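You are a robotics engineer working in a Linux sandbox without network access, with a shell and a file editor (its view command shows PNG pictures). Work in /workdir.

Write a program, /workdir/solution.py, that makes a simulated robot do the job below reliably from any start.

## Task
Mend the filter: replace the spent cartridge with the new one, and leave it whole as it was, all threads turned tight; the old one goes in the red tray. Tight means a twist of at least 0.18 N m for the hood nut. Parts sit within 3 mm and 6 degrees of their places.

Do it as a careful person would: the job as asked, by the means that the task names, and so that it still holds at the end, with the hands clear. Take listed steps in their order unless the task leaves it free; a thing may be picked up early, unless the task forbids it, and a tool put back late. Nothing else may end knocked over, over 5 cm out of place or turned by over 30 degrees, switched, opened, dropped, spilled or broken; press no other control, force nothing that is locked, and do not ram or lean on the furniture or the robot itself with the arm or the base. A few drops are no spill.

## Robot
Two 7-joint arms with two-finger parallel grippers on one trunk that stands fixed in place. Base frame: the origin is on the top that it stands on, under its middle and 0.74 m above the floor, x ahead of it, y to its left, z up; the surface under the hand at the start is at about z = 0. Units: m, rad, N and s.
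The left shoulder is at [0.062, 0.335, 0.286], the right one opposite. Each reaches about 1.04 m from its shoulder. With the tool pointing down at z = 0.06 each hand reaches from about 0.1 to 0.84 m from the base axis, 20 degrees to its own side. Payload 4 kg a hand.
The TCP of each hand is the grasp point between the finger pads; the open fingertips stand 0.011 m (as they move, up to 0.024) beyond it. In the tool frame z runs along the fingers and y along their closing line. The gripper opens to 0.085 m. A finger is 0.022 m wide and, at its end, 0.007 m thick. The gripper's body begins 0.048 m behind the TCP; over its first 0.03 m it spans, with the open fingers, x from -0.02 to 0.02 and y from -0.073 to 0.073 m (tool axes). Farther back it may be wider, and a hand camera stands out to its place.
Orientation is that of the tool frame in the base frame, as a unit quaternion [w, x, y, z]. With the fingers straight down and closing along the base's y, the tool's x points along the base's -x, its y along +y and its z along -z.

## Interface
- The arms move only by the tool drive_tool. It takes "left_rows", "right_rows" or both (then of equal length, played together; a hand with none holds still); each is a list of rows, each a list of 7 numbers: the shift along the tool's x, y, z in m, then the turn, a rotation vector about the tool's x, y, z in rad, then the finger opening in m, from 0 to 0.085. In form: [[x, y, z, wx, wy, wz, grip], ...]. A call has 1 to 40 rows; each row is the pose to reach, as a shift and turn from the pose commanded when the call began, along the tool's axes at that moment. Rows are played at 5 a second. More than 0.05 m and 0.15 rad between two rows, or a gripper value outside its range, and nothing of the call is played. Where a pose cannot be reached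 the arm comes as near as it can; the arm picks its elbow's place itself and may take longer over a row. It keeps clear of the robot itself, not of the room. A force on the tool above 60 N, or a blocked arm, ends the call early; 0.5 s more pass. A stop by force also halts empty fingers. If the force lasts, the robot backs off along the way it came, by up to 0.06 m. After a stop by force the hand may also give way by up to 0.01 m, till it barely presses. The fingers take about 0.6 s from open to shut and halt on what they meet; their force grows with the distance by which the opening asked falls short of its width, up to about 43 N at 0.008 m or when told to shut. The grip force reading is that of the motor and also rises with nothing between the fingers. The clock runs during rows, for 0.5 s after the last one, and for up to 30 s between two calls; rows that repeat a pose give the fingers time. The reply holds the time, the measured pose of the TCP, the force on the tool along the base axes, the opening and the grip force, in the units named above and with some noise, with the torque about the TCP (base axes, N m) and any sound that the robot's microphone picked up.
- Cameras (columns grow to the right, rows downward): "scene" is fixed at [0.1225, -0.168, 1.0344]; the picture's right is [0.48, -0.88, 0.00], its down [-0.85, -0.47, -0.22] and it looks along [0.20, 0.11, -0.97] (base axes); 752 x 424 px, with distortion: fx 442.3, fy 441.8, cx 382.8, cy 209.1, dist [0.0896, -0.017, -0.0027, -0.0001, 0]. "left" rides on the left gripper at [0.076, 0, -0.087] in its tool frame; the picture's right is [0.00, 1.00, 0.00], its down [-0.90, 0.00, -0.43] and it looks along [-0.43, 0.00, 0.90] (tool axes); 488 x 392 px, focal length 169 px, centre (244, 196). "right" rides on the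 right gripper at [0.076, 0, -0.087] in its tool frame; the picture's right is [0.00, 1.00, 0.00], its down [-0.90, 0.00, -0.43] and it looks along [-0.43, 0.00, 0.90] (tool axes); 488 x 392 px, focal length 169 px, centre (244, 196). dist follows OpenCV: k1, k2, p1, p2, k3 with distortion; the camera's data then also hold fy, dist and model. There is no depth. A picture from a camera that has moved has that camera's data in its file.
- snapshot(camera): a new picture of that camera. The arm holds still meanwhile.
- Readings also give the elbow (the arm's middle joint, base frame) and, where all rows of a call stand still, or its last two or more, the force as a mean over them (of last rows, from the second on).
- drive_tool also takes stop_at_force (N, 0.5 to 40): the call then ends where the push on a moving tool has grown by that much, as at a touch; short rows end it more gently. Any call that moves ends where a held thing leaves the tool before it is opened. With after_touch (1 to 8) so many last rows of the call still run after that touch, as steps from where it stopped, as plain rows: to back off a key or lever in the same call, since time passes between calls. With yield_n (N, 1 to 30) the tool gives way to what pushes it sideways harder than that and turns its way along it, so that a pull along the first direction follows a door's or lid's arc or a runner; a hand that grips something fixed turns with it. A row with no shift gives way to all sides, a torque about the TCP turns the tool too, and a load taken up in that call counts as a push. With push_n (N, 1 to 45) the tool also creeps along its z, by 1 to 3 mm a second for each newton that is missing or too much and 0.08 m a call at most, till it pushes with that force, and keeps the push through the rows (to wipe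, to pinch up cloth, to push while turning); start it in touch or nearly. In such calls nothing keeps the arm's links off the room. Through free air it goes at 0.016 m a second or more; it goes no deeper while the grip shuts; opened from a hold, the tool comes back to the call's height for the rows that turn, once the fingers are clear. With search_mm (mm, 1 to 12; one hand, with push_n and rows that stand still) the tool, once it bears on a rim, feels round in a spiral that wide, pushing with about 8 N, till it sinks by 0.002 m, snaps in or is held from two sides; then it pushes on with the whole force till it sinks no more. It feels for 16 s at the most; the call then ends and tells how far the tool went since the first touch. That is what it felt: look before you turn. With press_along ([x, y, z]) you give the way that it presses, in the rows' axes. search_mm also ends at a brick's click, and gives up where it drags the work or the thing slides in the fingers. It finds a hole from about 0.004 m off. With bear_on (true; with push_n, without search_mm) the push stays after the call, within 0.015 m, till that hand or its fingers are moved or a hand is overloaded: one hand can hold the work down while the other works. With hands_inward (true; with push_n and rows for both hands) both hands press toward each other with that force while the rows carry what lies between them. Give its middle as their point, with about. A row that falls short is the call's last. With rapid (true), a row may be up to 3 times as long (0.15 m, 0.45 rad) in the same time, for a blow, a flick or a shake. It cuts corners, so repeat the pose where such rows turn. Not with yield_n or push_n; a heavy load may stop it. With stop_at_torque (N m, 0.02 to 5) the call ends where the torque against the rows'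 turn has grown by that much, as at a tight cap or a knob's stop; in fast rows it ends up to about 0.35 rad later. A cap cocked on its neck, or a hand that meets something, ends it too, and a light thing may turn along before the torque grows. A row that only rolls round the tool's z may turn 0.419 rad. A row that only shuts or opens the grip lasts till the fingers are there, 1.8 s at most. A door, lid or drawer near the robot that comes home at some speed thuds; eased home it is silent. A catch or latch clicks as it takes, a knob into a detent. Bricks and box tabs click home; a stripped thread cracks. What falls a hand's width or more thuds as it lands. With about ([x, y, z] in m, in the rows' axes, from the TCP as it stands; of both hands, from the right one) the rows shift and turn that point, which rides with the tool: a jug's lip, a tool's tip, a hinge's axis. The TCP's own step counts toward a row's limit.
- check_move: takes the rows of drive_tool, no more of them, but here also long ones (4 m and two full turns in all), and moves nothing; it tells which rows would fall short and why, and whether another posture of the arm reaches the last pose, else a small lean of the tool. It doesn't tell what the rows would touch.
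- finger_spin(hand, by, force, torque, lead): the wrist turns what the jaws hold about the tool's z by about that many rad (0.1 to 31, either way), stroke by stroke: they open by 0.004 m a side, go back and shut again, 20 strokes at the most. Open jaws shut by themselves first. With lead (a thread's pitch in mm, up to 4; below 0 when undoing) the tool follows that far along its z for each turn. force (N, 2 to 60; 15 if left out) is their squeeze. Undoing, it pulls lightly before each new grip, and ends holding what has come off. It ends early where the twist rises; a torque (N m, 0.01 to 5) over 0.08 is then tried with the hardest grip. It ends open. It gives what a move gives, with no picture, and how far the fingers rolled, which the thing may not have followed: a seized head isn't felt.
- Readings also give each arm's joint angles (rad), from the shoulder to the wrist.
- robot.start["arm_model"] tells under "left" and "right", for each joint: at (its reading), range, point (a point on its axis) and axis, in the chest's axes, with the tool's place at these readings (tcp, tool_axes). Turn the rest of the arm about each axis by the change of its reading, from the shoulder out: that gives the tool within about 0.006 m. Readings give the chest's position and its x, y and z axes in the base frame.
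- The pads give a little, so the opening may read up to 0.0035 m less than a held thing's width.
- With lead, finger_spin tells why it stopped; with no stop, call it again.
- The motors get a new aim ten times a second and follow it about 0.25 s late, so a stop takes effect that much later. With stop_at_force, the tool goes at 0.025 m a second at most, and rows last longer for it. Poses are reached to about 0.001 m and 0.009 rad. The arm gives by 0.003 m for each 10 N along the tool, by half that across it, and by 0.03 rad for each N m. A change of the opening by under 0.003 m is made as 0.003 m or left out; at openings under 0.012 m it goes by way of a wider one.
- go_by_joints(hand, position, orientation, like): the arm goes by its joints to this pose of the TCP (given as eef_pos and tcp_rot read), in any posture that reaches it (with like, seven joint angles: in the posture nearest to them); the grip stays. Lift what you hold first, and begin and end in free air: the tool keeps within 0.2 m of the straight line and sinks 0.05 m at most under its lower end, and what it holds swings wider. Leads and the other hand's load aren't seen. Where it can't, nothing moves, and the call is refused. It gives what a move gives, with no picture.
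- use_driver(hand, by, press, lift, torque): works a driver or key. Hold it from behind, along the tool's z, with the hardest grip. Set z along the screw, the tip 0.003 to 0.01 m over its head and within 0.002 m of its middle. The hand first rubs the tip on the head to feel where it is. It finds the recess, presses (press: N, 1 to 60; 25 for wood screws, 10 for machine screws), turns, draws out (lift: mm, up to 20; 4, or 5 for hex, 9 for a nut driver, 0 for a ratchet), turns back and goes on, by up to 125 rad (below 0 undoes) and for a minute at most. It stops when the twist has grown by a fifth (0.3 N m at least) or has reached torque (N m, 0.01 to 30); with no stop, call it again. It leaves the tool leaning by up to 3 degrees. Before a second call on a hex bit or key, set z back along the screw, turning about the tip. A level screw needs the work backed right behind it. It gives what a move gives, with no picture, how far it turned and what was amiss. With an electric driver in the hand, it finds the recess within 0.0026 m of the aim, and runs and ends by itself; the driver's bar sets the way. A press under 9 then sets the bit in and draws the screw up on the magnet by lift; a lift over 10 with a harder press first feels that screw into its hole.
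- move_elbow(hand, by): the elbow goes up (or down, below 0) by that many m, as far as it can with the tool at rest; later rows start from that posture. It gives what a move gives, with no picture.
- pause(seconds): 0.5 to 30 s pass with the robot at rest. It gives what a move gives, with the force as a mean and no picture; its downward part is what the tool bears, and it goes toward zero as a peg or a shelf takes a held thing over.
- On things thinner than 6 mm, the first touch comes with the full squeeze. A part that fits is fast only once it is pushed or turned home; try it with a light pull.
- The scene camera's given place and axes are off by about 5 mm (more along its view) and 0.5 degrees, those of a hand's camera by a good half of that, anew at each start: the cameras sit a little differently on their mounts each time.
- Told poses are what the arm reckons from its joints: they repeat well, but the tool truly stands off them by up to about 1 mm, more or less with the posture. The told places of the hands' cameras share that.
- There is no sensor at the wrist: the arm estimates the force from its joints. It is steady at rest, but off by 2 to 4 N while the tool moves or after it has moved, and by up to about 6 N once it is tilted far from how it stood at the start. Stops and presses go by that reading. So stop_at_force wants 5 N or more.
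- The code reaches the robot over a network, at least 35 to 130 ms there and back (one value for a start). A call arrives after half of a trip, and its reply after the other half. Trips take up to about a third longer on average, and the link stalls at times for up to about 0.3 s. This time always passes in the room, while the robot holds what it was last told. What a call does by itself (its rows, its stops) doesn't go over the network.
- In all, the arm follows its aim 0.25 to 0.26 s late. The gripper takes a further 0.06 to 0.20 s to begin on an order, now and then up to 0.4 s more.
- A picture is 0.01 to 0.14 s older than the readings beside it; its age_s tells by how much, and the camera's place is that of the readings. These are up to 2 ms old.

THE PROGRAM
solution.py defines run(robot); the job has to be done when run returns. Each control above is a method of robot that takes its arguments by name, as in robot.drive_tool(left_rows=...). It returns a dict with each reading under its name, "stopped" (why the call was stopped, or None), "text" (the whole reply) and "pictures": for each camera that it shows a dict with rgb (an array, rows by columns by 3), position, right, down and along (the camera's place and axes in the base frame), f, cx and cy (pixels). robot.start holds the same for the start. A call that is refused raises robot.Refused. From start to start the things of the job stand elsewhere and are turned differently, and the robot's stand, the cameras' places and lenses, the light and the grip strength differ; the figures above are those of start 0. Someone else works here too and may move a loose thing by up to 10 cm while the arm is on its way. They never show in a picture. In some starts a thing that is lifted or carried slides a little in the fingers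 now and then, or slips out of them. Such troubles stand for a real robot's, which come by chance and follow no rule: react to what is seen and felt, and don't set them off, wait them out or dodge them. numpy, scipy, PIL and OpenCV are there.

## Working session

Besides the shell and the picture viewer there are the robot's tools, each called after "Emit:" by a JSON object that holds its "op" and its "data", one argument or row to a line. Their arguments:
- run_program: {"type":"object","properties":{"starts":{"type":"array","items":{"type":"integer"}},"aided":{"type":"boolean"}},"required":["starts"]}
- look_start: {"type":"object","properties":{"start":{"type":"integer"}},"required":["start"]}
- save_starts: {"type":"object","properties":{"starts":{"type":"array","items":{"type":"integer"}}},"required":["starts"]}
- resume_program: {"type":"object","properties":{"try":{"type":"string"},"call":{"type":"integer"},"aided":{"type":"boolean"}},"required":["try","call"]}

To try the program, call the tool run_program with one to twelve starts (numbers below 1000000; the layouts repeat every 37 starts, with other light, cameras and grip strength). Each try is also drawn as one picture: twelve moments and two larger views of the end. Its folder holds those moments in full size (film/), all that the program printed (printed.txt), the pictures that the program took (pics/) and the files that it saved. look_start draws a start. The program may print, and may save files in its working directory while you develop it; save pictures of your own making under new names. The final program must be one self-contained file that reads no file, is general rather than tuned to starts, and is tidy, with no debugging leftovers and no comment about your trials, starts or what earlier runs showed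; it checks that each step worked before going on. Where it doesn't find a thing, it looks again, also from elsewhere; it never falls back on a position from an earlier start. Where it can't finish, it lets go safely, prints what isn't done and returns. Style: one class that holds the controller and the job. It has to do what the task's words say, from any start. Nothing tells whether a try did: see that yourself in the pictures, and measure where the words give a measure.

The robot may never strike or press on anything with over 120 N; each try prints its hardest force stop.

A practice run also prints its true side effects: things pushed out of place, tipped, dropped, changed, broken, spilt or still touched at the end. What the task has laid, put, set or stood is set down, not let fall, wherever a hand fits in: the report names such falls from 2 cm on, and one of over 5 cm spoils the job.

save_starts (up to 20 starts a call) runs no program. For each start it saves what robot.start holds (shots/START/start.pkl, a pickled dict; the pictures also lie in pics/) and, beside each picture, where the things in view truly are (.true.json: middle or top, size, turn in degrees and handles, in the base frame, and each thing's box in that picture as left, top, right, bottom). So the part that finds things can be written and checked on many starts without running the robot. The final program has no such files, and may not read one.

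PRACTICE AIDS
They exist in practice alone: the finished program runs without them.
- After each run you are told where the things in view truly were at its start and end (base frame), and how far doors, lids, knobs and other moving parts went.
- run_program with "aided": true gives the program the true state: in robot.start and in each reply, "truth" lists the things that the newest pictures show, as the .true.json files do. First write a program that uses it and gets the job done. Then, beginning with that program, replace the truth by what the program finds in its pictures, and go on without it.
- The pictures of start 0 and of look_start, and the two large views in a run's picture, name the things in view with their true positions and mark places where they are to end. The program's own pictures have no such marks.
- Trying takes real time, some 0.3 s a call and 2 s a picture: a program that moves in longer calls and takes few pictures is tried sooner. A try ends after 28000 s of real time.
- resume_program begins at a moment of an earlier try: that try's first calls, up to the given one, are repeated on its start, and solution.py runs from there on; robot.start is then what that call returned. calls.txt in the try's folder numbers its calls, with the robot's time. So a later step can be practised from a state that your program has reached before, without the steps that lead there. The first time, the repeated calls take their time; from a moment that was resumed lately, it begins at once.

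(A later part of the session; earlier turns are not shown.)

```bash
cd /workdir && sed -n 1,540p dev/vis.py
```

```text
"""Replaces the spent cartridge of the fume filter and screws the hood back on."""
from types import SimpleNamespace as Record

import cv2
import numpy as np
from scipy.spatial import KDTree
from scipy.spatial.transform import Rotation

MM = 1e-3
TURN = 2 * np.pi


# ---------------------------------------------------------------- poses (4 x 4 matrices)

def spin(vector):
    return Rotation.from_rotvec(vector).as_matrix()


def frame(position=(0, 0, 0), axes=None):
    pose = np.eye(4)
    pose[:3, 3] = position
    if axes is not None:
        pose[:3, :3] = axes
    return pose


def upright(x=0.0, y=0.0, z=0.0, yaw=0.0):
    return frame((x, y, z), spin((0, 0, yaw)))


def turned(pose, yaw):
    """The pose turned about the vertical through its own origin."""
    return frame(pose[:3, 3], spin((0, 0, yaw)) @ pose[:3, :3])


def blend(poses, weights=None):
    poses = np.array(poses)
    return frame(np.average(poses[:, :3, 3], 0, weights), Rotation.from_matrix(poses[:, :3, :3]).mean(weights).as_matrix())


def apply(pose, points):
    return np.asarray(points) @ pose[:3, :3].T + pose[:3, 3]


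def slant(pose):
    """How far a pose's z axis leans from the vertical, be it up or down."""
    return np.arccos(min(abs(pose[2, 2]), 1))


def heading(pose):
    return np.arctan2(pose[1, 0], pose[0, 0])


def wrap(angle, period=TURN):
    return (angle + period / 2) % period - period / 2


def gap(a, b):
    """The level distance between two poses."""
    return np.linalg.norm(a[:2, 3] - b[:2, 3])


def ramp(x, zero, one):
    return np.clip((x - zero) / (one - zero), 0, 1)


# ---------------------------------------------------------------- shapes of the parts (mm)

TABLE, HAND, VAGUE, BLUE, ORANGE, RED, TAN, GREEN, DARK, GREY, PALE, BLACK, LETTERS, BRIGHT, PANEL, ROUGH = range(16)
# Each colour as log red/green, log blue/green and log brightness, against the table's grey.
TINT = np.array([(0, 0, 0), (0, 0, -1), (0, 0, 0), (-0.22, 0.23, -0.5), (0.57, -0.5, -0.5), (0.87, 0, -0.5),
                 (0.15, -0.28, -0.2), (-0.18, -0.16, -0.5), (0, 0.04, -0.9), (0, 0.04, -0.9), (0, 0, 0.1),
                 (0, 0.04, -1.7)])
# Hue and its tolerance in degrees, and the least saturation.
HUES = {BLUE: (134, 25, 0.18), ORANGE: (-41, 17, 0.42), RED: (0, 8, 0.45), TAN: (-62, 13, 0.2), GREEN: (-138, 25, 0.15)}


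def box(colour, x0, x1, y0, y1, z0, z1):
    (x0, x1), (y0, y1) = sorted((x0, x1)), sorted((y0, y1))
    return colour, np.array([[x0, y0], [x1, y0], [x1, y1], [x0, y1]], float), z0, z1


def drum(colour, radius, z0, z1, x=0.0, sides=20):
    angles = np.arange(sides) * TURN / sides
    return colour, np.c_[x + radius * np.cos(angles), radius * np.sin(angles)], z0, z1


def shape(solids, spacing=2.5):
    """Turns coloured prisms into bounding planes, for casting rays, and into points along their edges."""
    planes, first, corners, points, tangents = [], [], [], [], []
    for _, polygon, z0, z1 in solids:
        first.append(len(planes))
        planes += [(0, 0, 1, z1), (0, 0, -1, -z0)]
        for a, b in zip(polygon, np.roll(polygon, -1, 0)):
            normal = np.array([b[1] - a[1], a[0] - b[0]]) / np.linalg.norm(b - a)
            planes.append((*normal, 0, normal @ a))
            corners += [(*a, z0), (*a, z1)]
            for p, q in np.array([((*a, z0), (*b, z0)), ((*a, z1), (*b, z1)), ((*a, z0), (*a, z1))]):
                length = np.linalg.norm(q - p)
                count = int(length / spacing + 0.5)
                points += [p + (k + 0.5) / count * (q - p) for k in range(count)]
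                tangents += [(q - p) / length] * count
    planes = np.array(planes, float)
    return Record(normals=planes[:, :3], offsets=planes[:, 3] * MM, first=np.array(first),
                  owner=np.searchsorted(first, np.arange(len(planes)), "right") - 1,
                  colours=np.array([solid[0] for solid in solids]), corners=np.array(corners) * MM,
                  points=np.array(points).reshape(-1, 3) * MM, tangents=np.array(tangents).reshape(-1, 3))


def both(solids):
    return solids(1) + solids(-1)


CELLS = [box(DARK, x - 4.65, x + 4.65, y - 4.65, y + 4.65, 56, 56.05)
         for x in np.arange(-1.5, 2) * 11.25 for y in np.arange(-1.5, 2) * 11.25]
KEY = box(VAGUE, -3, 3, 25, 29, 0, 34)
SHAPES = {
    "tub": shape([box(BLUE, -70.4, 70.4, -40.4, 40.8, 0, 8.3), box(BLUE, -31, 31, -30.6, -26, 8.3, 46),
                  box(BLUE, -31, 31, 31, 34.8, 8.3, 46)]
                 + both(lambda k: [box(BLUE, 26 * k, 31 * k, -26, 31, 8.3, 46), box(BLUE, 5 * k, 26 * k, 26, 31, 8.3, 46),
                                   box(BLUE, 31 * k, 66.6 * k, -8.5, 8.5, 8.3, 46), drum(VAGUE, 3.4, 46, 66, 58 * k, 8)])),
    "hood": shape([box(ORANGE, -30.8, 30.8, -30.8, 30.8, 0, 21.8), box(ORANGE, -23.9, 23.9, -23.8, 23.8, 21.8, 40),
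                   box(VAGUE, -21.5, 21.5, -21.5, 21.5, 40, 40.05)]
                  + both(lambda k: [box(ORANGE, 30.8 * k, 66.9 * k, -8.9, 8.9, 0, 6), drum(VAGUE, 4, 6, 6.05, 58 * k, 8)])),
    "nut": shape([drum(GREY, 12.55, 28.9, 41), drum(GREY, 7.75, 0, 28.9), drum(BLACK, 3.4, 41, 41.05, sides=12)]),
    "new cartridge": shape([box(PALE, -25.1, 25.1, -25.1, 25.1, 0, 56), box(GREEN, -21, 21, -25.15, -25.1, 40.2, 53.8),
                            box(DARK, -22, 22, -22, 22, -0.05, 0), KEY] + CELLS),
    "spent cartridge": shape([box(TAN, -25.1, 25.1, -25.1, 25.1, 0, 56), box(VAGUE, -22, 22, -22, 22, -0.05, 0), KEY]),
    "tray": shape([box(RED, -60, 60, -50, 50, 0, 4)]
                  + both(lambda k: [box(RED, 61 * k, 65 * k, -46, 46, 0, 25), box(RED, -56, 56, 51 * k, 55 * k, 0, 25)])),
    "leaflet": shape([box(PALE, -210, 210, 0, 297, -3, 0), box(BLUE, -190, -85, 148, 195, 0, 0.1),
                      box(BLUE, -52, 52, 25, 62, 0, 0.1), box(ORANGE, -25, 30, 62, 98, 0, 0.1),
                      box(BLUE, 73, 195, 25, 93, 0, 0.1), box(ORANGE, 107, 161, 32, 86, 0, 0.2),
                      box(ORANGE, 115, 160, 185, 212, 0, 0.1)], spacing=12),
}
GRID = shape([box(PALE, -25.1, 25.1, -25.1, 25.1, 55.9, 56)] + CELLS)
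LEANING = frame(axes=spin((np.radians(60), 0, 0)))
# How each part is searched for: its telling colours, points of the first of them, the size of that patch and the step,
# the turn that repeats the part, and the least likeness and share of its outline that count as a find.
LOOKS = {
    "tub": Record(colours=(BLUE,), anchors=[(0, 0, 20)], size=50, step=8, period=np.pi, sure=(0.6, 0.35)),
    "hood": Record(colours=(ORANGE,), anchors=[(0, 0, 25)], size=30, step=6, period=np.pi, sure=(0.6, 0.35)),
    "nut": Record(colours=(GREY,), anchors=[(0, 0, 30)], size=12, step=4, period=TURN, sure=(0.45, 0.6)),
    "new cartridge": Record(colours=(DARK,), anchors=[(0, 0, 56)], size=16, step=2, period=np.pi / 2, sure=(0.48, 0.4)),
    "spent cartridge": Record(colours=(TAN,), anchors=[(0, 0, 40)], size=25, step=6, period=np.pi / 2, sure=(0.6, 0.35)),
    "tray": Record(colours=(RED,), anchors=[(0, 0, 12)], size=45, step=8, period=np.pi, sure=(0.8, 0)),
    "leaflet": Record(colours=(ORANGE, PALE), anchors=[(134, 59, 0), (3, 80, 0)], size=22, step=8, period=TURN, sure=(0.42, 0.3)),
}
# The colour that tells a fallen part, and the size of that patch.
FALLEN = {"hood": (ORANGE, 30), "nut": (GREY, 14), "new cartridge": (BRIGHT, 26), "spent cartridge": (TAN, 26)}
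# Marks that tell a part's sides apart: their colour, the way they face, and their spans in x, y and z.
TUB_LABEL = (LETTERS, (0, -1, 0), (-22, 22), (-30.6, -30.6), (24, 41))
ENDS = [(PANEL, (0, 0, -1), (-15, 15), (-15, 15), (0, 0)), (ROUGH, (0, 0, 1), (-15, 15), (-15, 15), (56, 56))]


def part(kind, pose=None, **more):
    return Record(kind=kind, shape=SHAPES[kind], pose=pose, **{"mounted": False, "fallen": False, "oriented": False, **more})


def lowest(thing, pose):
    return apply(pose, thing.shape.corners)[:, 2].min()


def besides(things, group):
    return [thing for thing in things if all(thing is not member for member in group)]


def place(group, pose):
    """Moves a group of parts as one, so that the first of them is at a pose."""
    motion = pose @ np.linalg.inv(group[0].pose)
    for thing in group:
        thing.pose = motion @ thing.pose


def fingertip(width):
    """How far the fingertips stand beyond the TCP at an opening."""
    return 0.0243 - 0.0572 * (0.996 - np.sqrt(1 - (width / 0.1143 - 0.087) ** 2))


def gripper(tool, width):
    """The gripper and its camera, a little oversize."""
    w, tip = width / 2 / MM, fingertip(width) / MM
    body = [box(HAND, -21, 21, -60, 60, -80, -54), drum(HAND, 44, -250, -72, sides=8), box(HAND, 45, 100, -25, 25, -130, -66)]
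    solids = body + both(lambda k: [
        box(HAND, -12, 12, k * w, k * (w + 14), tip - 40, tip + 1),
        box(HAND, -15, 15, k * (w + 3), k * (w + 33), -60, tip - 38),
        box(HAND, -20, 20, k * max(w - 3, 4), k * (w + 17), -60, tip - 42),
        box(HAND, -20, 20, k * w * 0.75, k * (w + 38), -70, tip - 56)])
    return Record(shape=shape(solids, spacing=1e3), pose=tool)


def clearance(thing, points):
    """About how far the nearest of some points is from a thing; below 0 where one is inside."""
    body = thing.shape
    beyond = apply(np.linalg.inv(thing.pose), points) @ body.normals.T - body.offsets
    return np.maximum.reduceat(beyond, body.first, 1).min()


# ---------------------------------------------------------------- pictures

def make_view(picture, mount=np.eye(4), screens=()):
    """A picture without distortion, with its colours measured against the table; screens are what rides on the hand."""
    rgb = picture["rgb"]
    focal = np.array([picture["f"], picture.get("fy") or picture["f"]], float)
    centre = np.array([picture["cx"], picture["cy"]]) - 0.5
    if picture.get("dist") is not None:
        matrix = np.array([[focal[0], 0, centre[0]], [0, focal[1], centre[1]], [0, 0, 1]])
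        rgb = cv2.undistort(rgb, matrix, np.array(picture["dist"], float))
    rgb = rgb.astype(np.float32)
    axes = Rotation.from_matrix(np.array([picture["right"], picture["down"], picture["along"]]).T).as_matrix()
    told = frame(picture["position"], axes)
    log = np.log(cv2.GaussianBlur(rgb, (0, 0), 0.6) + 8)
    tint = np.dstack([log[..., 0] - log[..., 1], log[..., 2] - log[..., 1], log.mean(2)])
    grey = (np.abs(tint[..., :2]) < 0.3).all(2) & (tint[..., 2] > 4.3) & (tint[..., 2] < 5.25)
    tint -= np.median(tint[grey] if grey.any() else tint.reshape(-1, 3), 0)
    return Record(rgb=rgb, tint=tint, focal=focal, centre=centre, told=told, pose=told @ mount, screens=list(screens))


def project(view, points):
    seen = (points - view.pose[:3, 3]) @ view.pose[:3, :3]
    return seen[..., :2] / np.maximum(seen[..., 2:], 1e-3) * view.focal + view.centre


def rays(view, pixels):
    return np.c_[(pixels - view.centre) / view.focal, np.ones(len(pixels))] @ view.pose[:3, :3].T


def sample(image, pixels):
    pixels = np.ascontiguousarray(pixels, np.float32)
    if pixels.ndim == 2:
        return cv2.remap(image, pixels[None], None, cv2.INTER_LINEAR)[0]
    return cv2.remap(image, pixels, None, cv2.INTER_LINEAR)


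def lattice(*spans):
    return np.stack(np.meshgrid(*spans), -1)


def cast(view, things, pixels):
    """Depth, colour and normal of the first surface behind each pixel, be it a thing's or the table's."""
    eye, ways = view.pose[:3, 3], rays(view, pixels)
    depth = np.minimum(eye[2] / np.maximum(-ways[:, 2], 1e-6), 10.0)
    colour, normal = np.full(len(ways), TABLE), np.tile([0.0, 0, 1], (len(ways), 1))
    for thing in things:
        body = thing.shape
        normals = body.normals @ thing.pose[:3, :3].T
        slope = ways @ normals.T
        slope[np.abs(slope) < 1e-9] = 1e-9
        reach = (body.offsets - normals @ (eye - thing.pose[:3, 3])) / slope
        entry = np.where(slope < 0, reach, -1.0)
        near = np.maximum.reduceat(entry, body.first, 1)
        far = np.minimum.reduceat(np.where(slope > 0, reach, 1e9), body.first, 1)
        near[(near >= far) | (near < 0)] = 1e9
        hit = np.flatnonzero(near.min(1) < depth)
        solid = near[hit].argmin(1)
        face = np.where(body.owner == solid[:, None], entry[hit], -2).argmax(1)
        depth[hit], colour[hit], normal[hit] = near[hit, solid], body.colours[solid], normals[face]
    return Record(depth=depth, colour=colour, normal=normal, point=eye + ways * depth[:, None])


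def likeness(view, colour):
    """How much each pixel looks like a colour, from 0 to 1."""
    red, blue, light = np.moveaxis(view.tint, 2, 0)
    saturation = np.hypot(red, blue)
    if colour == DARK:
        return ramp(saturation, 0.35, 0.2) * ramp(light, 0.5, -1.3)
    if colour == GREY:
        return ramp(saturation, 0.35, 0.2) * ramp(cv2.morphologyEx(light, cv2.MORPH_BLACKHAT, np.ones((45, 45))), 0.1, 0.45)
    if colour == BRIGHT:
        plain = ((saturation < 0.14) & (light > -0.6) & (light < 0.3)).astype(np.float32)
        light = light - cv2.blur(light * plain, (91, 91)) / (cv2.blur(plain, (91, 91)) + 1e-3)
        stark = np.maximum(ramp(light, 0.15, 0.35), ramp(light, -0.5, -0.8)) * ramp(saturation, 0.25, 0.15)
        return cv2.morphologyEx(np.maximum(stark, likeness(view, GREEN)), cv2.MORPH_CLOSE, np.ones((3, 3)))
    if colour in (PANEL, ROUGH):
        rough = ramp(cv2.morphologyEx(light, cv2.MORPH_GRADIENT, np.ones((3, 3))), 0.12, 0.3)
        return ramp(saturation, 0.3, 0.2) * (rough / 2 if colour == ROUGH else (1 - rough) * ramp(light, -0.35, -0.7))
    if colour == LETTERS:
        return ramp(cv2.morphologyEx(light + (2 * blue - red) / 3, cv2.MORPH_TOPHAT, np.ones((5, 5))), 0.1, 0.3)
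    if colour == PALE:
        return ramp(saturation, 0.2, 0.1) * ramp(light, -0.6, 0.4)
    hue, tolerance, least = HUES[colour]
    off = np.abs(wrap(np.degrees(np.arctan2(blue, red)) - hue, 360))
    return ramp(off, 1.6 * tolerance, tolerance) * ramp(saturation, 0.55 * least, least)


def open_pixels(view, screens):
    """1 where none of the screens is in the picture, else 0."""
    height, width = view.rgb.shape[:2]
    pixels = lattice(np.arange(1.5, width, 4), np.arange(1.5, height, 4))
    free = cast(view, screens, pixels.reshape(-1, 2)).colour.reshape(pixels.shape[:2]) == TABLE
    free = cv2.resize(free.astype(np.float32), (width, height), interpolation=cv2.INTER_NEAREST)
    return free * (view.rgb.max(2) > 0)


# ---------------------------------------------------------------- finding a part by its colours

def colour_maps(view, colours, screens):
    layers = [open_pixels(view, screens)] + [cv2.GaussianBlur(likeness(view, c), (0, 0), 0.7) for c in colours]
    return Record(view=view, colours=colours, image=np.dstack(layers).astype(np.float32))


def agreement(maps, group, shifts):
    """How well the colours of a group of parts agree with a picture's, for each of some shifts of the group."""
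    corners = project(maps.view, np.vstack([apply(t.pose, t.shape.corners) for t in group]))
    low, high = corners.min(0), corners.max(0)
    bare = group[0].shape is GRID
    margin = 0 if bare else 0.15 * (high - low).max()
    hit = cast(maps.view, group, lattice(*np.linspace(low - margin, high + margin, 26).T).reshape(-1, 2))
    if BRIGHT in maps.colours:
        hit.colour = np.where(hit.colour == TABLE, TABLE, np.where(hit.normal[:, 2] > 0.6, BRIGHT, VAGUE))
    used = (hit.colour != VAGUE) & ~(bare & (hit.colour == TABLE))
    if used.sum() < 20:
        return np.zeros(len(shifts))
    seen = sample(maps.image, project(maps.view, hit.point[used] + shifts[:, None]))
    weight = seen[..., 0]
    total = weight.sum(1, keepdims=True) + 1e-6
    scores = 0
    for k, colour in enumerate(maps.colours):
        wanted = (hit.colour[used] == colour) | ((colour == GREY) & (hit.colour[used] == BLACK))
        a, b = (x - (weight * x).sum(1, keepdims=True) / total for x in (wanted[None], seen[..., k + 1]))
        spread = ((weight * a * a).sum(1) + 1e-6) * ((weight * b * b).sum(1) + 0.004 * total[:, 0])
        scores = scores + (weight * a * b).sum(1) / np.sqrt(spread) * ramp(weight @ wanted / max(wanted.sum(), 1), 0.1, 0.6)
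    return scores / len(maps.colours)


def blobs(all_maps, looks, height, centre, radius, count):
    """The places at a height and near a centre where a patch of the first colour stands out."""
    cell = max(0.0015, 0.5 * looks.step * MM)
    span = np.arange(-radius, radius, cell)
    places = np.dstack([lattice(centre[0] + span, centre[1] + span), np.full((len(span),) * 2, height)])
    seen = np.array([sample(maps.image, project(maps.view, places)) for maps in all_maps])
    plan = seen[..., 1]
    if all_maps[0].colours[0] == DARK:
        plan = np.array([cv2.morphologyEx(-layer, cv2.MORPH_TOPHAT, np.ones((5, 5))) for layer in plan])
    plan = (plan * seen[..., 0]).sum(0) / np.maximum(seen[..., 0].sum(0), (len(all_maps) + 1) / 2)
    sigma = 0.7 * looks.size * MM / cell
    peak = cv2.GaussianBlur(plan, (0, 0), sigma) - cv2.GaussianBlur(plan, (0, 0), 2 * sigma)
    tops = np.argwhere((peak == cv2.dilate(peak, np.ones((int(2 * sigma) | 1,) * 2))) & (peak > 0.008))
    return [places[i, j] for i, j in sorted(tops, key=lambda ij: -peak[tuple(ij)])[:count]]


def search(view, group, screens, centre=None, radius=0.0):
    """The likeliest poses on the table for the first of a group of parts, each with its likeness.

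    It is sought within the radius of the centre, or else right around where it is thought to be."""
    lead = group[0]
    looks = LOOKS[lead.kind]
    colours = list(dict.fromkeys(c for t in group if t is lead or t.kind == "tub" for c in LOOKS[t.kind].colours))
    maps = colour_maps(view, colours, screens)
    rides = [(GRID if t.kind == "new cartridge" and t is lead else t.shape, np.linalg.inv(lead.pose) @ t.pose) for t in group]
    span = np.arange(-4, 5) if looks.step > 3 else np.arange(-8, 9)
    steps = lattice(span, span, [0]).reshape(-1, 3) * looks.step * MM

    def best(poses, shifts):
        scores = np.array([agreement(maps, [Record(shape=body, pose=pose @ ride) for body, ride in rides], shifts) for pose in poses])
        i, j = np.unravel_index(scores.argmax(), scores.shape)
        return scores[i, j], frame(shifts[j]) @ poses[i]

    def polish(pose, scale):
        return best([turned(pose, yaw * scale) for yaw in yaws(0.25, 0.12)], steps * scale)

    def yaws(most, step):
        return [0] if lead.kind == "nut" else np.arange(-int(most / step), int(most / step) + 1) * step

    starts = [polish(lead.pose, 1.0)[1]] if centre is None else []
    for anchor in np.array(looks.anchors) * MM if centre is not None else ():
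        poses = [turned(lead.pose, yaw) for yaw in yaws(looks.period / 2 + 0.08, 0.16)]
        for blob in blobs([maps], looks, apply(lead.pose, anchor)[2], centre, radius, 6):
            starts.append(best([frame(blob - apply(pose, anchor)) @ pose for pose in poses], steps)[1])
    found = sorted((polish(polish(pose, 0.5)[1], 0.2) for pose in starts), key=lambda r: -r[0])[:3]
    return found + ([best([lead.pose], np.zeros((1, 3)))] if centre is None else [])


def search_fallen(views, thing, screens, centre, radius):
    """The likeliest poses, in any attitude and at any height, for a part that has fallen near a centre."""
    colour, size = FALLEN[thing.kind]
    all_maps = [colour_maps(view, [colour], view.screens + screens) for view in views]
    middle = frame((0, 0, thing.shape.corners[:, 2].max() / 2))
    steps = lattice(*[np.arange(-2, 3)] * 3).reshape(-1, 3) * size * MM / 4
    chance = np.random.default_rng(0)

    def best(pose, scale):
        """Shifts a pose of the part's middle to where it agrees best."""
        foot = pose @ np.linalg.inv(middle)
        shifts = steps * scale + (0, 0, max(-lowest(thing, foot), 0))
        shifts = shifts[shifts[:, 2] >= -lowest(thing, foot) - MM]
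        scores = np.mean([agreement(maps, [Record(shape=thing.shape, pose=frame(shifts[0]) @ foot)], shifts - shifts[0])
                          for maps in all_maps], 0)
        return scores.max(), frame(shifts[scores.argmax()]) @ pose

    def climb(found, count, scale):
        for _ in range(count):
            found = max(found, best(found[1] @ frame(axes=spin(chance.normal(0, 0.3 * scale, 3))), scale), key=lambda r: r[0])
        return found

    attitudes = [spin((0, 0, yaw)) @ spin((tip, 0, 0)) for tip in (0, np.pi / 2, np.pi) for yaw in np.arange(0, TURN, 0.4)]
    attitudes += list(Rotation.random(40, random_state=0).as_matrix())
    places = [blob for height in (0.02, 0.06) for blob in blobs(all_maps, Record(size=size, step=4), height, centre, radius, 2)]
    found = [best(frame(blob, axes), 1.0) for blob in places for axes in attitudes]
    for keep, count, scale in ((12, 8, 0.6), (6, 12, 0.3), (3, 15, 0.12)):
        found = [climb(one, count, scale) for one in sorted(found, key=lambda r: -r[0])[:keep]]
    return [(score, pose @ np.linalg.inv(middle)) for score, pose in found]


def patch(view, scene, pose, facing, *spans):
    """The pixels of a grid on a part's face, and whether each of them shows."""
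    points = apply(pose, lattice(*[np.arange(low, high + 1, 2.5) for low, high in spans]).reshape(-1, 3) * MM)
    pixels, way = project(view, points), view.pose[:3, 3] - points.mean(0)
    if way @ pose[:3, :3] @ facing < 0.15 * np.linalg.norm(way):
        return pixels, np.zeros(len(pixels), bool)
    return pixels, cast(view, scene + view.screens, pixels).depth > (points - view.pose[:3, 3]) @ view.pose[:3, 2] - 0.02


def mark_shares(view, scene, mark, poses):
    """How much of a mark on a part shows where it would be, for each of some poses of the part."""
    image, patches = likeness(view, mark[0]).astype(np.float32), [patch(view, scene, pose, *mark[1:]) for pose in poses]
    return np.array([(sample(image, pixels).ravel() * shows).mean() for pixels, shows in patches])


def front_signs(view, scene, pose):
    """How clearly the new cartridge shows its green label and, opposite it, its key where a pose has them."""
    signs = 0.0
    for side in (0, 1):
        pixels, shows = patch(view, scene, pose @ upright(yaw=side * np.pi), (0, -1, 0), (-20, 20), (-25.1, -25.1), (5, 50))
        if shows.mean() > 0.97:
            red, blue, light = sample(view.tint, pixels).reshape(17, -1, 3).T
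            band = (red + blue)[:8].mean() - (red + blue)[-4:].mean()
            relief = light[:13] - np.median(light[:13], 1)[:, None]
            relief -= np.linspace(-1, 1, 17) * (relief[:, -3:].mean() - relief[:, :3].mean()) / 1.75
            rib, flanks = (np.sqrt((relief[:, columns] ** 2).mean()) for columns in (range(5, 12), range(-3, 3)))
            signs += 0.25 * ramp(rib - flanks, 0.015, 0.05) * (flanks < 0.1) if side else 0.5 * ramp(band, 0.04, 0.16)
    return signs


def face_up(views, others, thing, pose):
    """The ways of turning a cartridge within its outline that are worth trying."""
    middle = frame((0, 0, 0.028))
    poses = [pose @ middle @ frame(axes=axes) @ np.linalg.inv(middle) for axes in Rotation.create_group("O").as_matrix()]
    if thing.kind == "spent cartridge":
        return sorted(poses, key=lambda pose: -round(pose[2, 2], 6))[:12:4]
    ends = sum(mark_shares(view, others, mark, poses) for view in views for mark in ENDS)
    return [poses[np.argmax(ends + [sum(front_signs(view, others, pose) for view in views) for pose in poses])]]


def bare_table(view, places):
    """Which of these level places show as plain table."""
    light = cv2.GaussianBlur(view.tint[..., 2], (0, 0), 0.8)
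    rough = cv2.morphologyEx(light, cv2.MORPH_GRADIENT, np.ones((3, 3)))
    plain = (np.hypot(view.tint[..., 0], view.tint[..., 1]) < 0.14) & (light > -0.6) & (light < 0.3) & (rough < 0.12)
    points = np.dstack([places, np.zeros(places.shape[:2])])
    near = np.linalg.norm(points - view.pose[:3, 3], axis=2) < 0.003 * view.focal[0]
    return near & (sample(plain * open_pixels(view, view.screens), project(view, points)) > 0.9)


# ---------------------------------------------------------------- measuring a part by its edges

def outline(view, scene, thing):
    """The points on a part's edges that show in the picture, with their normals and the colours on both sides."""
    points = apply(thing.pose, thing.shape.points)
    pixels = project(view, points)
    along = project(view, points + thing.shape.tangents @ thing.pose[:3, :3].T * MM) - pixels
    length = np.linalg.norm(along, axis=1)
    depth = (points - view.pose[:3, 3]) @ view.pose[:3, 2]
    facing = length * depth / view.focal[0] / MM
    inside = (pixels > 4).all(1) & (pixels < np.array(view.rgb.shape[1::-1]) - 5).all(1)
    k = np.flatnonzero(inside & (depth > 0.02) & (facing > 0.3))
    across = along[k][:, ::-1] * (1, -1) / length[k, None]
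    a, b = (cast(view, scene + view.screens, pixels[k] + side * across) for side in (-0.05, 0.05))
    ridge = ((a.normal * b.normal).sum(1) < 0.8) & (((b.normal - a.normal) * (b.point - a.point)).sum(1) > 0)
    shows = (np.abs(np.minimum(a.depth, b.depth) - depth[k]) < 0.0006) \
        & ((a.colour != b.colour) | (np.abs(a.depth - b.depth) > 0.002) | ridge) \
        & ~np.isin(a.colour, (HAND, VAGUE)) & ~np.isin(b.colour, (HAND, VAGUE))
    k = k[shows]
    return Record(points=points[k], pixels=pixels[k], across=across[shows], change=TINT[b.colour[shows]] - TINT[a.colour[shows]],
                  weight=np.minimum(facing[k], 1))


def match(view, edge, reach):
    """How many pixels across from each outline point a fitting edge lies in the picture, and how clear it is."""
    offsets = np.arange(-reach - 2, reach + 2.01, 0.5)
    line = edge.pixels[:, None] + offsets[:, None] * edge.across[:, None]
    rgb = sum(sample(view.rgb, line + k * edge.across[:, None, ::-1] * (1, -1)) for k in (-1, 0, 1)) / 3
    slope = np.sqrt(((rgb[:, 2:] - rgb[:, :-2]) ** 2).mean(2))
    tint = sample(view.tint, line)
    change, wanted = tint[:, 8:] - tint[:, :-8], edge.change.copy()
    wanted[np.hypot(wanted[:, 0], wanted[:, 1]) > 0.1, 2] = 0
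    fitting = ramp((change * wanted[:, None]).sum(2) / ((wanted ** 2).sum(1)[:, None] + 1e-6), 0.1, 0.35)
    crease = np.linalg.norm(wanted, axis=1) < 0.15
    fitting[crease] = 0.6 * ramp(np.hypot(change[crease, :, 0], change[crease, :, 1]), 0.35, 0.15)
    here, before, after, offsets = slope[:, 3:-3], slope[:, 2:-4], slope[:, 4:-2], offsets[4:-4]
    clear = fitting * here ** 2 / (here ** 2 + 36) * ((here >= before) & (here > after))
    pick = np.arange(len(clear)), (clear * np.sqrt(here) * np.exp(-(offsets / reach) ** 2)).argmax(1)
    here, before, after = here[pick], before[pick], after[pick]
    return offsets[pick[1]] + 0.25 * np.clip((after - before) / np.maximum(2 * here - before - after, 1e-3), -1, 1), clear[pick]


def fit(views, scene, movers, reaches=(4, 3, 2, 2, 1.5)):
    """Moves groups of parts or cameras till the parts' outlines lie on the edges in the pictures.

    Each mover is a group and how far it is likely to be off, along and about its axes. Each moved part is left with
    `fitted`, the share of its outline that was found."""
    spread = np.concatenate([np.array(s, float) for _, s in movers]) + 1e-7
    total = np.zeros(len(spread))
    things = [t for t in scene if any(t is member for group, _ in movers for member in group)]
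    for reach in reaches:
        slopes, offsets, weights = [np.zeros((0, len(spread)))], [np.zeros(0)], [np.zeros(0)]
        for thing in things:
            found = shown = 0.0
            for view in views:
                edge = outline(view, scene, thing)
                if not len(edge.points):
                    continue
                offset, clear = match(view, edge, reach)
                seen = (edge.points - view.pose[:3, 3]) @ view.pose[:3, :3]
                across = edge.across * view.focal
                pull = np.c_[across, -(across * seen[:, :2]).sum(1) / seen[:, 2]] / seen[:, 2:] @ view.pose[:3, :3].T
                slope = np.zeros((len(pull), len(spread)))
                for i, (group, _) in enumerate(movers):
                    for member, anchor, sign in ((thing, group[0].pose, 1), (view, view.pose, -1)):
                        if any(member is other for other in group):
                            lever = np.cross(edge.points - anchor[:3, 3], pull)
                            slope[:, 6 * i:6 * i + 6] = sign * np.c_[pull @ anchor[:3, :3], lever @ anchor[:3, :3]]
                slopes.append(slope)
                offsets.append(offset)
                weights.append(clear * edge.weight)
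                found += edge.weight @ ((clear > 0.2) & (np.abs(offset) < 1))
                shown += edge.weight.sum()
            thing.fitted = found / max(shown, 20)
        slope, offset, weight = np.vstack(slopes), np.concatenate(offsets), np.concatenate(weights)
        step = np.zeros(len(spread))
        for soft in np.geomspace(reach, 0.3 * reach, 6):
            w = weight / (1 + ((offset - slope @ step) / soft) ** 2) ** 2
            step = np.linalg.solve(slope.T @ (slope * w[:, None]) + np.diag(spread ** -2.0),
                                   slope.T @ (w * offset) - total / spread ** 2)
        total += step
        for (group, _), change in zip(movers, step.reshape(-1, 6)):
            motion = frame(change[:3], spin(change[3:]))
            shared = group[0].pose @ motion @ np.linalg.inv(group[0].pose)
            for member in group:
                member.pose = shared @ member.pose if hasattr(member, "shape") else member.pose @ motion
```

```bash
cd /workdir && cat dev/ed.py dev/devtail.py dev/exp_drop.py dev/hit.py dev/ev.sh dev/lg.sh; cat dev/ja.py
```

```text
def edit(path, *pairs):
    s=open(path).read()
    for a,b in zip(pairs[::2],pairs[1::2]):
        assert s.count(a)==1,(s.count(a),a)
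        s=s.replace(a,b)
    open(path,'w').write(s)
def between(path,a,b,new):
    s=open(path).read(); assert s.count(a)==1,(s.count(a),a); i=s.index(a); j=s.index(b,i+1)
    open(path,'w').write(s[:i]+new+s[j:])


# ---- development only
import pickle, time, os, traceback
T0 = time.time()
class Tap:
    def __init__(s, robot):
        s.r = robot; s.start = robot.start; s.Refused = robot.Refused; s.n = 0; s.truth = robot.start.get('truth'); s.t = 0
        s.f = open('trace.pkl', 'wb'); pickle.dump(('start', {}, robot.start), s.f); s.log = open('log.txt', 'w')
    def __getattr__(s, name):
        def call(**kw):
            s.n += 1
            try: r = getattr(s.r, name)(**kw)
            except s.Refused as e:
                s.P('REFUSED', name, e); pickle.dump((name, kw, str(e)), s.f); raise
            pickle.dump((name, kw, r), s.f); s.f.flush()
            s.t = r.get('time', s.t)
            if name == 'snapshot': s.truth = r.get('truth')
            if name == 'drive_tool':
                h = 'left' if 'left_rows' in kw else 'right'; rows = kw[h + '_rows']
                extra = [l for l in r['text'].split('\n') if not l.startswith(('left', 'right', 'chest', 'time')) or 'out of reach' in l]
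                s.P('   .', h[0], len(rows), np.round(rows[-1], 4).tolist(), {k: v for k, v in kw.items() if 'rows' not in k} or '', '->', r[h + '_eef_pos'],
                    'w', r[h + '_width'], 'g', r[h + '_grasp_force'], 'F', r[h + '_ft_force'], 'T', r[h + '_wrist_torque'][2], 'j7', r[h + '_joint angles'][6], *extra)
            return r
        return call
    def P(s, *a): print('%d %.1f' % (s.n, s.t), *a, '@%d/%d' % (time.time() - T0, time.process_time()), file=s.log, flush=True)
NM = {'tub': 'filter tub', 'hood': 'fan hood', 'nut': 'hood nut', 'tray': 'red tray', 'leaflet': 'fume filter leaflet'}
MID = {'tub': (0, 0, .033), 'hood': (0, 0, .02), 'nut': (0, 0, .0205), 'new cartridge': (0, .002, .028), 'spent cartridge': (0, .002, .028), 'tray': (0, 0, .004), 'leaflet': (0, .15, 0)}
class Dev(FilterJob):
    def err(s, t):
        if t.pose is None: return t.kind + ' None'
        c = apply(t.pose, MID[t.kind]); out = '%s %s %.1f tilt%.1f f%.2f' % (t.kind[:5], np.round(c * 1e3, 1).tolist(), np.degrees(heading(t.pose)), np.degrees(np.arccos(np.clip(t.pose[2, 2], -1, 1))), getattr(t, 'fitted', 0))
        T = s.robot.truth or []; T = T['things'] if isinstance(T, dict) else T
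        T = [x for x in T if x['name'] == NM.get(t.kind, t.kind)]
        if T:
            x = min(T, key=lambda x: np.linalg.norm(c - x.get('centre', x.get('top'))))
            out += ' ERR %s yaw %s tilt %s' % (np.round((c - x.get('centre', x.get('top'))) * 1e3, 1).tolist(), x['yaw'], x.get('tilt'))
        return out
    def spot(s, thing, views, radius=0.0):
        r = super().spot(thing, views, radius)
        s.robot.P('  spot', radius, r, np.round(SCORES[-len(views):], 2), s.err(s.tub if thing.mounted else thing)); return r
    def gauge(s, view, thing=None, *a):
        try: super().gauge(view, thing, *a)
        finally: s.robot.P('  gauge', s.err(s.tub if thing.mounted else thing) if thing else '', ('| ' + s.err(s.hood)) if thing is s.tub and s.hood.mounted and s.held else '')
    def gauge_hold(s, view):
        r = super().gauge_hold(view); s.robot.P('  hold', s.err(s.held)); return r
    def set_down(s, ground):
        t = s.laying(ground)
        if s.held.fallen: s.robot.P('  LAY', np.round(ground[:2, 3], 3), 'slant %.0f' % np.degrees(slant(t)), np.round([*s.posture(t), s.swing(t)], 2), 'strain %.1f crowd %.1f' % (s.strain(t), s.crowding(t, s.grip, s.held)))
        super().set_down(ground)
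    def bear_down(s, tool):
        r = super().bear_down(tool); s.robot.P('  bear', r, s.held.kind, np.round((s.arm.tool - tool)[:3, 3] * 1e3, 1)); return r
    def seated(s, thing):
        r = super().seated(thing); s.robot.P('  seat', r, s.err(thing)); return r
    def make_out(s, thing, views, *a):
        pickle.dump((s.robot.n, thing.kind, views, [(t.kind, t.pose) for t in besides(s.scene(), [thing])], a, s.robot.truth), open('mo%d.pkl' % s.robot.n, 'wb'))
        r = super().make_out(thing, views, *a); s.robot.P('  LOCATE', '%.2f' % r, len(views), np.round(FS, 2), s.err(thing)); return r
    def squeeze(s, thing, opening):
        if thing.fallen: s.robot.P('  GRIP', thing.kind, s.grip.lean, 'slant %.0f' % np.degrees(slant(s.arm.tool)), np.round([*s.posture(s.arm.tool), s.swing()], 2), 'cost %.1f' % s.awkwardness(thing, thing.pose, s.grip))
        super().squeeze(thing, opening)
    def calibrate(s):
        super().calibrate(); m = s.arm.mount
        s.robot.P('  mount', s.arm.name, np.round(m[:3, 3] * 1e3, 1), np.round(Rotation.from_matrix(m[:3, :3]).as_rotvec() * 1e3, 1), np.round(s.arm.camera[:3, 3] * 1e3, 1), s.err(s.tub), s.tub.oriented)
    def insist(s, name, step, *things):
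        s.robot.P('STEP', name)
        def traced(*a):
            try: step(*a)
            except Exception as e:
                s.robot.P('TROUBLE', e, [f.name for f in traceback.extract_tb(e.__traceback__)][1:]); raise
        r = super().insist(name, traced, *things)
        if os.environ.get('STOP', STOP) == name: raise SystemExit
        return r
SCORES = []; _search = search; STOP = ''
def search(*a):
    r = _search(*a); SCORES.append(max([x[0] for x in r] or [0])); return r
FS = []; _sf = search_fallen
def search_fallen(*a):
    r = _sf(*a); FS[:] = [x[0] for x in r]; return r
def run(robot):
    try: Dev(Tap(robot)).run()
    except SystemExit: pass
class Exp(Dev):
    scramble = False
    def awkwardness(s, thing, pose, grip):
        return super().awkwardness(thing, pose, grip) - (1.5 * grip.detour if s.scramble and grip.lean == 45 else 0)
    def toss(s, thing):
        if s.held is not thing:
            if thing.fallen: s.locate(thing)
            if not thing.mounted: thing.fallen = True; s.scramble = True
            try: s.pick(thing, thing)
            finally: s.scramble = False
        r = s.rng
        while True:
            spot = s.tub.pose @ upright(*r.uniform(-.13, .13, 2))
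            tools = [s.over(spot, swing=r.uniform(-2.2, 2.2)) @ frame(axes=spin((r.normal(0, .15), k * .8, 0))) for k in (-1, 1) for w in range(4)]
            tools = [t for t in tools if s.strain(t) < 2.6]
            if tools: break
        s.travel(min(tools, key=lambda t: (t @ s.hold)[2, 2] * 3))
        s.held = None; s.roll(0, .085); s.robot.P('TOSSED', thing.kind)
        thing.pose, thing.fallen = levelled(thing.pose), True
    def run(s):
        seed = int(abs(s.robot.start['left_eef_pos'][0]) * 1e4 + s.robot.start['pictures']['scene']['f'] * 10); s.rng = np.random.default_rng(seed + SEED)
        s.insist('survey', s.survey)
        for thing, n in PLAN(s, seed + SEED):
            if n == 0: s.insist('aside', s.put_aside, thing); continue
            if n < 0: s.insist('toss', s.toss, thing); s.insist('discard', s.discard); s.robot.P('RESULT', s.err(thing)); continue
            for _ in range(n): s.insist('toss ' + thing.kind, s.toss, thing)
            s.insist('stand ' + thing.kind, s.stand_up, thing); s.robot.P('RESULT', s.err(thing))
            if s.robot.t > 900: break
    def insist(s, name, step, *things):
        s.robot.P('STEP', name)
        for attempt in range(4):
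            try:
                if attempt: s.draw_back()
                step(*things); return True
            except (RuntimeError, s.robot.Refused) as e: s.robot.P('TROUBLE', e, [f.name for f in traceback.extract_tb(e.__traceback__)][1:]); print(name, e)
        s.give_up(); print('FAILED'); raise SystemExit
def run(robot):
    try: Exp(Tap(robot)).run()
    except SystemExit: pass
SEED = 0
def PLAN(s, seed):
    if seed % 2: return [(s.new, 1), (s.new, 2), (s.nuts[0], 1), (s.nuts[0], 2), (s.new, 1), (s.nuts[0], 1)]
    return [(s.nuts[0], 1), (s.nuts[1], 0), (s.hood, 1), (s.hood, 2), (s.spent, -1), (s.hood, 1), (s.new, 1)]
"""hit.py run:n ... : model clearances of the hand at the end of a call"""
import sys; sys.path.insert(0,'/workdir/dev')
from rp import trace
import numpy as np
exec(open('/workdir/dev/vis.py').read()+open('/workdir/dev/job.py').read())
np.set_printoptions(precision=2,suppress=True,linewidth=200)
NM={'filter tub':'tub','fan hood':'hood','hood nut':'nut','red tray':'tray'}
MID={'tub':(0,0,.033),'hood':(0,0,.02),'nut':(0,0,.0205),'new cartridge':(0,.002,.028),'spent cartridge':(0,.002,.028),'tray':(0,0,.004)}
for a in sys.argv[1:]:
    run,n=a.split(':'); n=int(n); T=trace(run,n); name,kw,r=T[n]; h='left' if 'left_rows' in kw else 'right'
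    tool=frame(r[h+'_eef_pos'],Rotation.from_quat(np.roll(r[h+'_tcp_rot'],-1)).as_matrix()); G=gripper(tool,r[h+'_width'])
    tr=next(t[2]['truth'] for t in T[n::-1] if t[0]=='snapshot'); tr=tr['things'] if isinstance(tr,dict) else tr
    C=apply(tool,G.shape.corners); k=C[:,2].argmin()
    print(a,'z',tool[:3,2],'x',tool[:3,0],'low %.0f at'%(C[k,2]*1e3),G.shape.corners[k]*1e3,'j',np.array(r[h+'_joint angles']),'elbow',r[h+'_elbow'])
    for t in tr:
        kind=NM.get(t['name'],t['name']); c=np.array(t.get('centre',t.get('top')))
        if kind in MID and not t.get('tilt'):
            P=upright(*c,np.radians(t['yaw']))@frame(-np.array(MID[kind])); pts=apply(P,SHAPES[kind].points)
        else: pts=c[None]
        loc=apply(np.linalg.inv(tool),pts); d=np.maximum.reduceat(loc@G.shape.normals.T-G.shape.offsets,G.shape.first,1).min(1)
        if d.min()<.03: print('    ',t['name'],t.get('tilt'),'%.0f'%(d.min()*1e3),(loc[d.argmin()]*1e3).round(0))
#!/bin/bash
# ev.sh run [from to]
awk -v a=${2:-0} -v b=${3:-9999} '$1>=a && $1<=b' /workdir/runs/$1/log.txt | grep -E "TOSSED|LOCATE|GRIP|LAY|RESULT|TROUBLE" | sed -e 's/@.*//; s/, / /g; s/  */ /g; s/\([[ -]\)0\./\1./g; s/\.0\([] ]\)/\1/g' | cut -d' ' -f1,3- | cut -c1-${W:-150}
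#!/bin/bash
# lg.sh run from to [all]
awk -v a=$2 -v b=$3 '$1>=a && $1<=b' /workdir/runs/$1/log.txt | sed -e "s/{'stop_at_force': \([0-9]*\)}/SF\1/; s/{'push_n': \([0-9]*\)}/P\1/; s/, / /g; s/-0\.0\([] ]\)/0\1/g; s/\([[ ]\)0\.0\([] ]\)/\10\2/g; s/\([[ ]\)0\.0\([] ]\)/\10\2/g; s/\([[ -]\)0\./\1./g; s/  */ /g; s/the commanded pose is now the measured one//; s/stopped in row/STOP/; s/ (.* hand)//" | if [ -z "$4" ]; then grep -v ' \. [lr] '; else cat; fi | cut -c1-${W:-230}
import sys; sys.path.insert(0,'/workdir/dev')
from rp import *
from scipy.spatial.transform import Rotation as R
run,a,b=sys.argv[1],int(sys.argv[2]),int(sys.argv[3]); st=int(sys.argv[4]) if len(sys.argv)>4 else 1
T=trace(run,b); k=0
for n in range(a,min(b+1,len(T))):
    nm,kw,r=T[n]
    if nm in('snapshot','start','check_move') or isinstance(r,str): continue
    h='left' if 'left_rows' in kw or kw.get('hand')=='left' else 'right'
    q=R.from_quat(np.roll(r[h+'_tcp_rot'],-1)).as_matrix(); k+=1
    if k%st==0: print(n,nm[:5],h[0],np.round(r[h+'_eef_pos'],3),'z',np.round(q[:,2],2),np.round(r[h+'_joint angles'],2),'el',np.round(r[h+'_elbow'],2),'OUT' if 'out of reach' in r['text'] else '')
```

```bash
cd /workdir && for r in runs/024_*; do grep -H "met something" $r/log.txt | cut -c1-150; done | head -40; W=170 dev/lg.sh 024_start24 360 385 all | head -60
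```

```text
runs/024_start24/log.txt:116 255.9 TROUBLE the fingers met something on their way to the new cartridge ['toss', 'pick', 'grasp', 'reach_for'] @398/51
runs/024_start24/log.txt:134 297.2 TROUBLE the fingers met something on their way to the new cartridge ['toss', 'pick', 'grasp', 'reach_for'] @465/62
runs/024_start29/log.txt:94 218.2 TROUBLE the fingers met something on their way to the nut ['stand_up', 'pick', 'grasp', 'reach_for'] @395/40
runs/024_start29/log.txt:112 261.9 TROUBLE the fingers met something on their way to the nut ['stand_up', 'pick', 'grasp', 'reach_for'] @459/50
runs/024_start29/log.txt:129 304.4 TROUBLE the fingers met something on their way to the nut ['stand_up', 'pick', 'grasp', 'reach_for'] @521/60
runs/024_start29/log.txt:446 946.8 TROUBLE the fingers met something on their way to the hood ['stand_up', 'pick', 'grasp', 'reach_for'] @1578/149
runs/024_start35/log.txt:98 223.4 TROUBLE the fingers met something on their way to the nut ['stand_up', 'pick', 'grasp', 'reach_for'] @428/40
runs/024_start35/log.txt:116 267.6 TROUBLE the fingers met something on their way to the nut ['stand_up', 'pick', 'grasp', 'reach_for'] @497/51
runs/024_start4/log.txt:277 602.3 TROUBLE the fingers met something on their way to the nut ['stand_up', 'pick', 'grasp', 'reach_for'] @931/115
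runs/024_start4/log.txt:293 640.2 TROUBLE the fingers met something on their way to the nut ['stand_up', 'pick', 'grasp', 'reach_for'] @1010/124
runs/024_start5/log.txt:384 825.4 TROUBLE the fingers met something on their way to the new cartridge ['toss', 'pick', 'grasp', 'reach_for'] @1342/143
360 785.7 . l 10 [-.0001 -.0001 -.0001 -.0013 .7966 .0007 .0276] -> [.3137 -.082 .1402] w .0272 g 0 F [-1.8 -.2 1.6] T -.01 j7 .239 @1264/147
361 786.7 . l 2 [-.0174 0 -.018 .0007 .0012 -.0002 .0276] -> [.2952 -.0654 .1402] w .0272 g .1 F [-1.1 -1.1 4.1] T .08 j7 .211 @1266/147
362 790.5 . l 16 [-.0516 0 .0506 .0007 .0012 -.0002 .0276] SF10 -> [.2948 -.0656 .0681] w .0272 g 0 F [-1.6 -.9 2.4] T .11 j7 -.002 @1270/147
363 790.5 gauge nut [325.3 -92.9 21.7] 48.3 tilt179.4 f0.94 ERR [1.3 -1.9 .7] yaw -178.0 tilt 180 @1271/147
364 793.0 . l 9 [-.0004 .0004 .0352 -.0011 -.0002 -.0016 .0276] SF10 -> [.3131 -.0825 .0426] w .0272 g 0 F [-1.8 -.1 3.3] T .08 j7 -.009 @1274/147
365 793.0 gauge nut [325.5 -92.9 21.8] 48.3 tilt179.6 f0.88 ERR [1.5 -1.9 .8] yaw -178.0 tilt 180 @1275/147
366 794.1 . l 2 [.0004 .0002 -.0003 .0033 -.0066 .0022 .0276] -> [.3136 -.0823 .0438] w .0272 g .1 F [-1.4 -1.1 3.1] T .09 j7 -.002 @1277/147
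366 794.1 GRIP nut 135 slant 45 [.29 .84 .29] cost 14.4 @1277/147
367 795.1 . l 1 [0 0 0 0 0 0 .0075] -> [.3136 -.0824 .044] w .016 g 28.6 F [-1.2 -1.3 3.7] T .1 j7 -.002 @1279/147
368 795.1 gauge nut [325.4 -92.9 21.9] 48.3 tilt179.8 f0.80 ERR [2.4 -.9 .9] yaw -178.0 tilt 179 @1280/147
369 798.0 . l 11 [.0843 -.0001 -.0833 0 0 0 .0075] -> [.3137 -.083 .1622] w .016 g 28.3 F [-2.3 -.6 1.9] T -.03 j7 .326 @1287/147
370 801.1 . l 10 [.0003 .0001 .0003 -.0006 -.7914 .0002 .0075] -> [.3142 -.0825 .1623] w .016 g 29.0 F [-2.4 .1 2.9] T -.13 j7 .293 @1292/147
371 802.9 . l 6 [.1164 -.0553 .0002 -.0013 -.0001 .0956 .0075] -> [.4372 -.1186 .1619] w .016 g 28.5 F [-.8 .7 2.0] T -.09 j7 .401 @1296/147
372 806.3 . l 10 [.0002 0 -.0001 .0128 .8006 .0009 .0075] -> [.4375 -.1182 .1621] w .016 g 28.6 F [-1.4 -.5 2.8] T .07 j7 2.016 @1303/147
373 807.7 . l 1 [0 0 0 0 0 0 .085] -> [.4372 -.1186 .1619] w .0852 g 0 F [-1.6 .2 3.0] T .06 j7 2.014 heard: thud @1306/147
373 807.7 TOSSED nut @1306/147
373 807.7 STEP stand nut @1306/147
374 808.7 . l 2 [-.0003 .0001 -.0001 -.0007 -.0011 .0006 .085] -> [.4373 -.1185 .1619] w .0852 g .1 F [-1.6 .2 3.0] T .07 j7 2.014 @1307/147
375 812.1 . l 10 [0 -.0001 0 -.0123 -.7975 0 .085] -> [.4364 -.1189 .1621] w .0852 g 0 F [-.6 .6 3.0] T -.05 j7 2.709 @1311/147
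376 816.3 . l 18 [-.0158 -.0339 -.0027 0 -.0011 -2.3101 .085] -> [.4515 -.084 .1648] w .0852 g .1 F [-2.0 -.3 1.7] T -.05 j7 .578 @1315/147
378 819.6 . l 13 [-.0453 .0454 0 .0014 .0006 1.5713 .085] -> [.4926 -.1335 .1642] w .0852 g .1 F [-1.5 .2 2.6] T -.05 j7 2.07 @1320/147
380 823.2 . l 13 [-.0447 .0449 -.0005 -.0009 0 1.5706 .085] -> [.4529 -.1663 .1644] w .0852 g .1 F [-2.9 .5 2.0] T -.01 j7 3.063 left hand out of reach approached as far 
381 824.0 . l 3 [.0059 .01 -.0007 .0014 -.0015 .275 .085] -> [.4529 -.1664 .1648] w .0852 g .2 F [-2.9 .5 2.1] T -.01 j7 3.061 left hand out of reach approached as far as
382 824.7 . l 3 [.0058 .0099 -.0003 .0014 -.0015 .275 .085] -> [.4529 -.1664 .1647] w .0852 g .1 F [-2.9 .5 2.0] T -.01 j7 3.061 left hand out of reach approached as far 
383 825.5 . l 3 [.0058 .0099 -.0004 .0014 -.0015 .275 .085] -> [.4529 -.1664 .1647] w .0852 g 0 F [-2.8 .5 2.0] T -.01 j7 3.061 left hand out of reach approached as far a
383 825.5 TROUBLE the arm doesn't get to where it should ['stand_up' 'locate' 'travel' 'move'] @1327/147
384 826.5 . l 2 [0 0 0 0 0 0 .085] -> [.4529 -.1664 .1647] w .0852 g .1 F [-2.8 .5 2.0] T -.01 j7 3.061 @1328/147
385 827.5 . l 2 [0 0 0 0 0 0 .085] -> [.4529 -.1664 .1647] w .0852 g .2 F [-2.8 .5 2.1] T -.01 j7 3.061 @1329/147
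```

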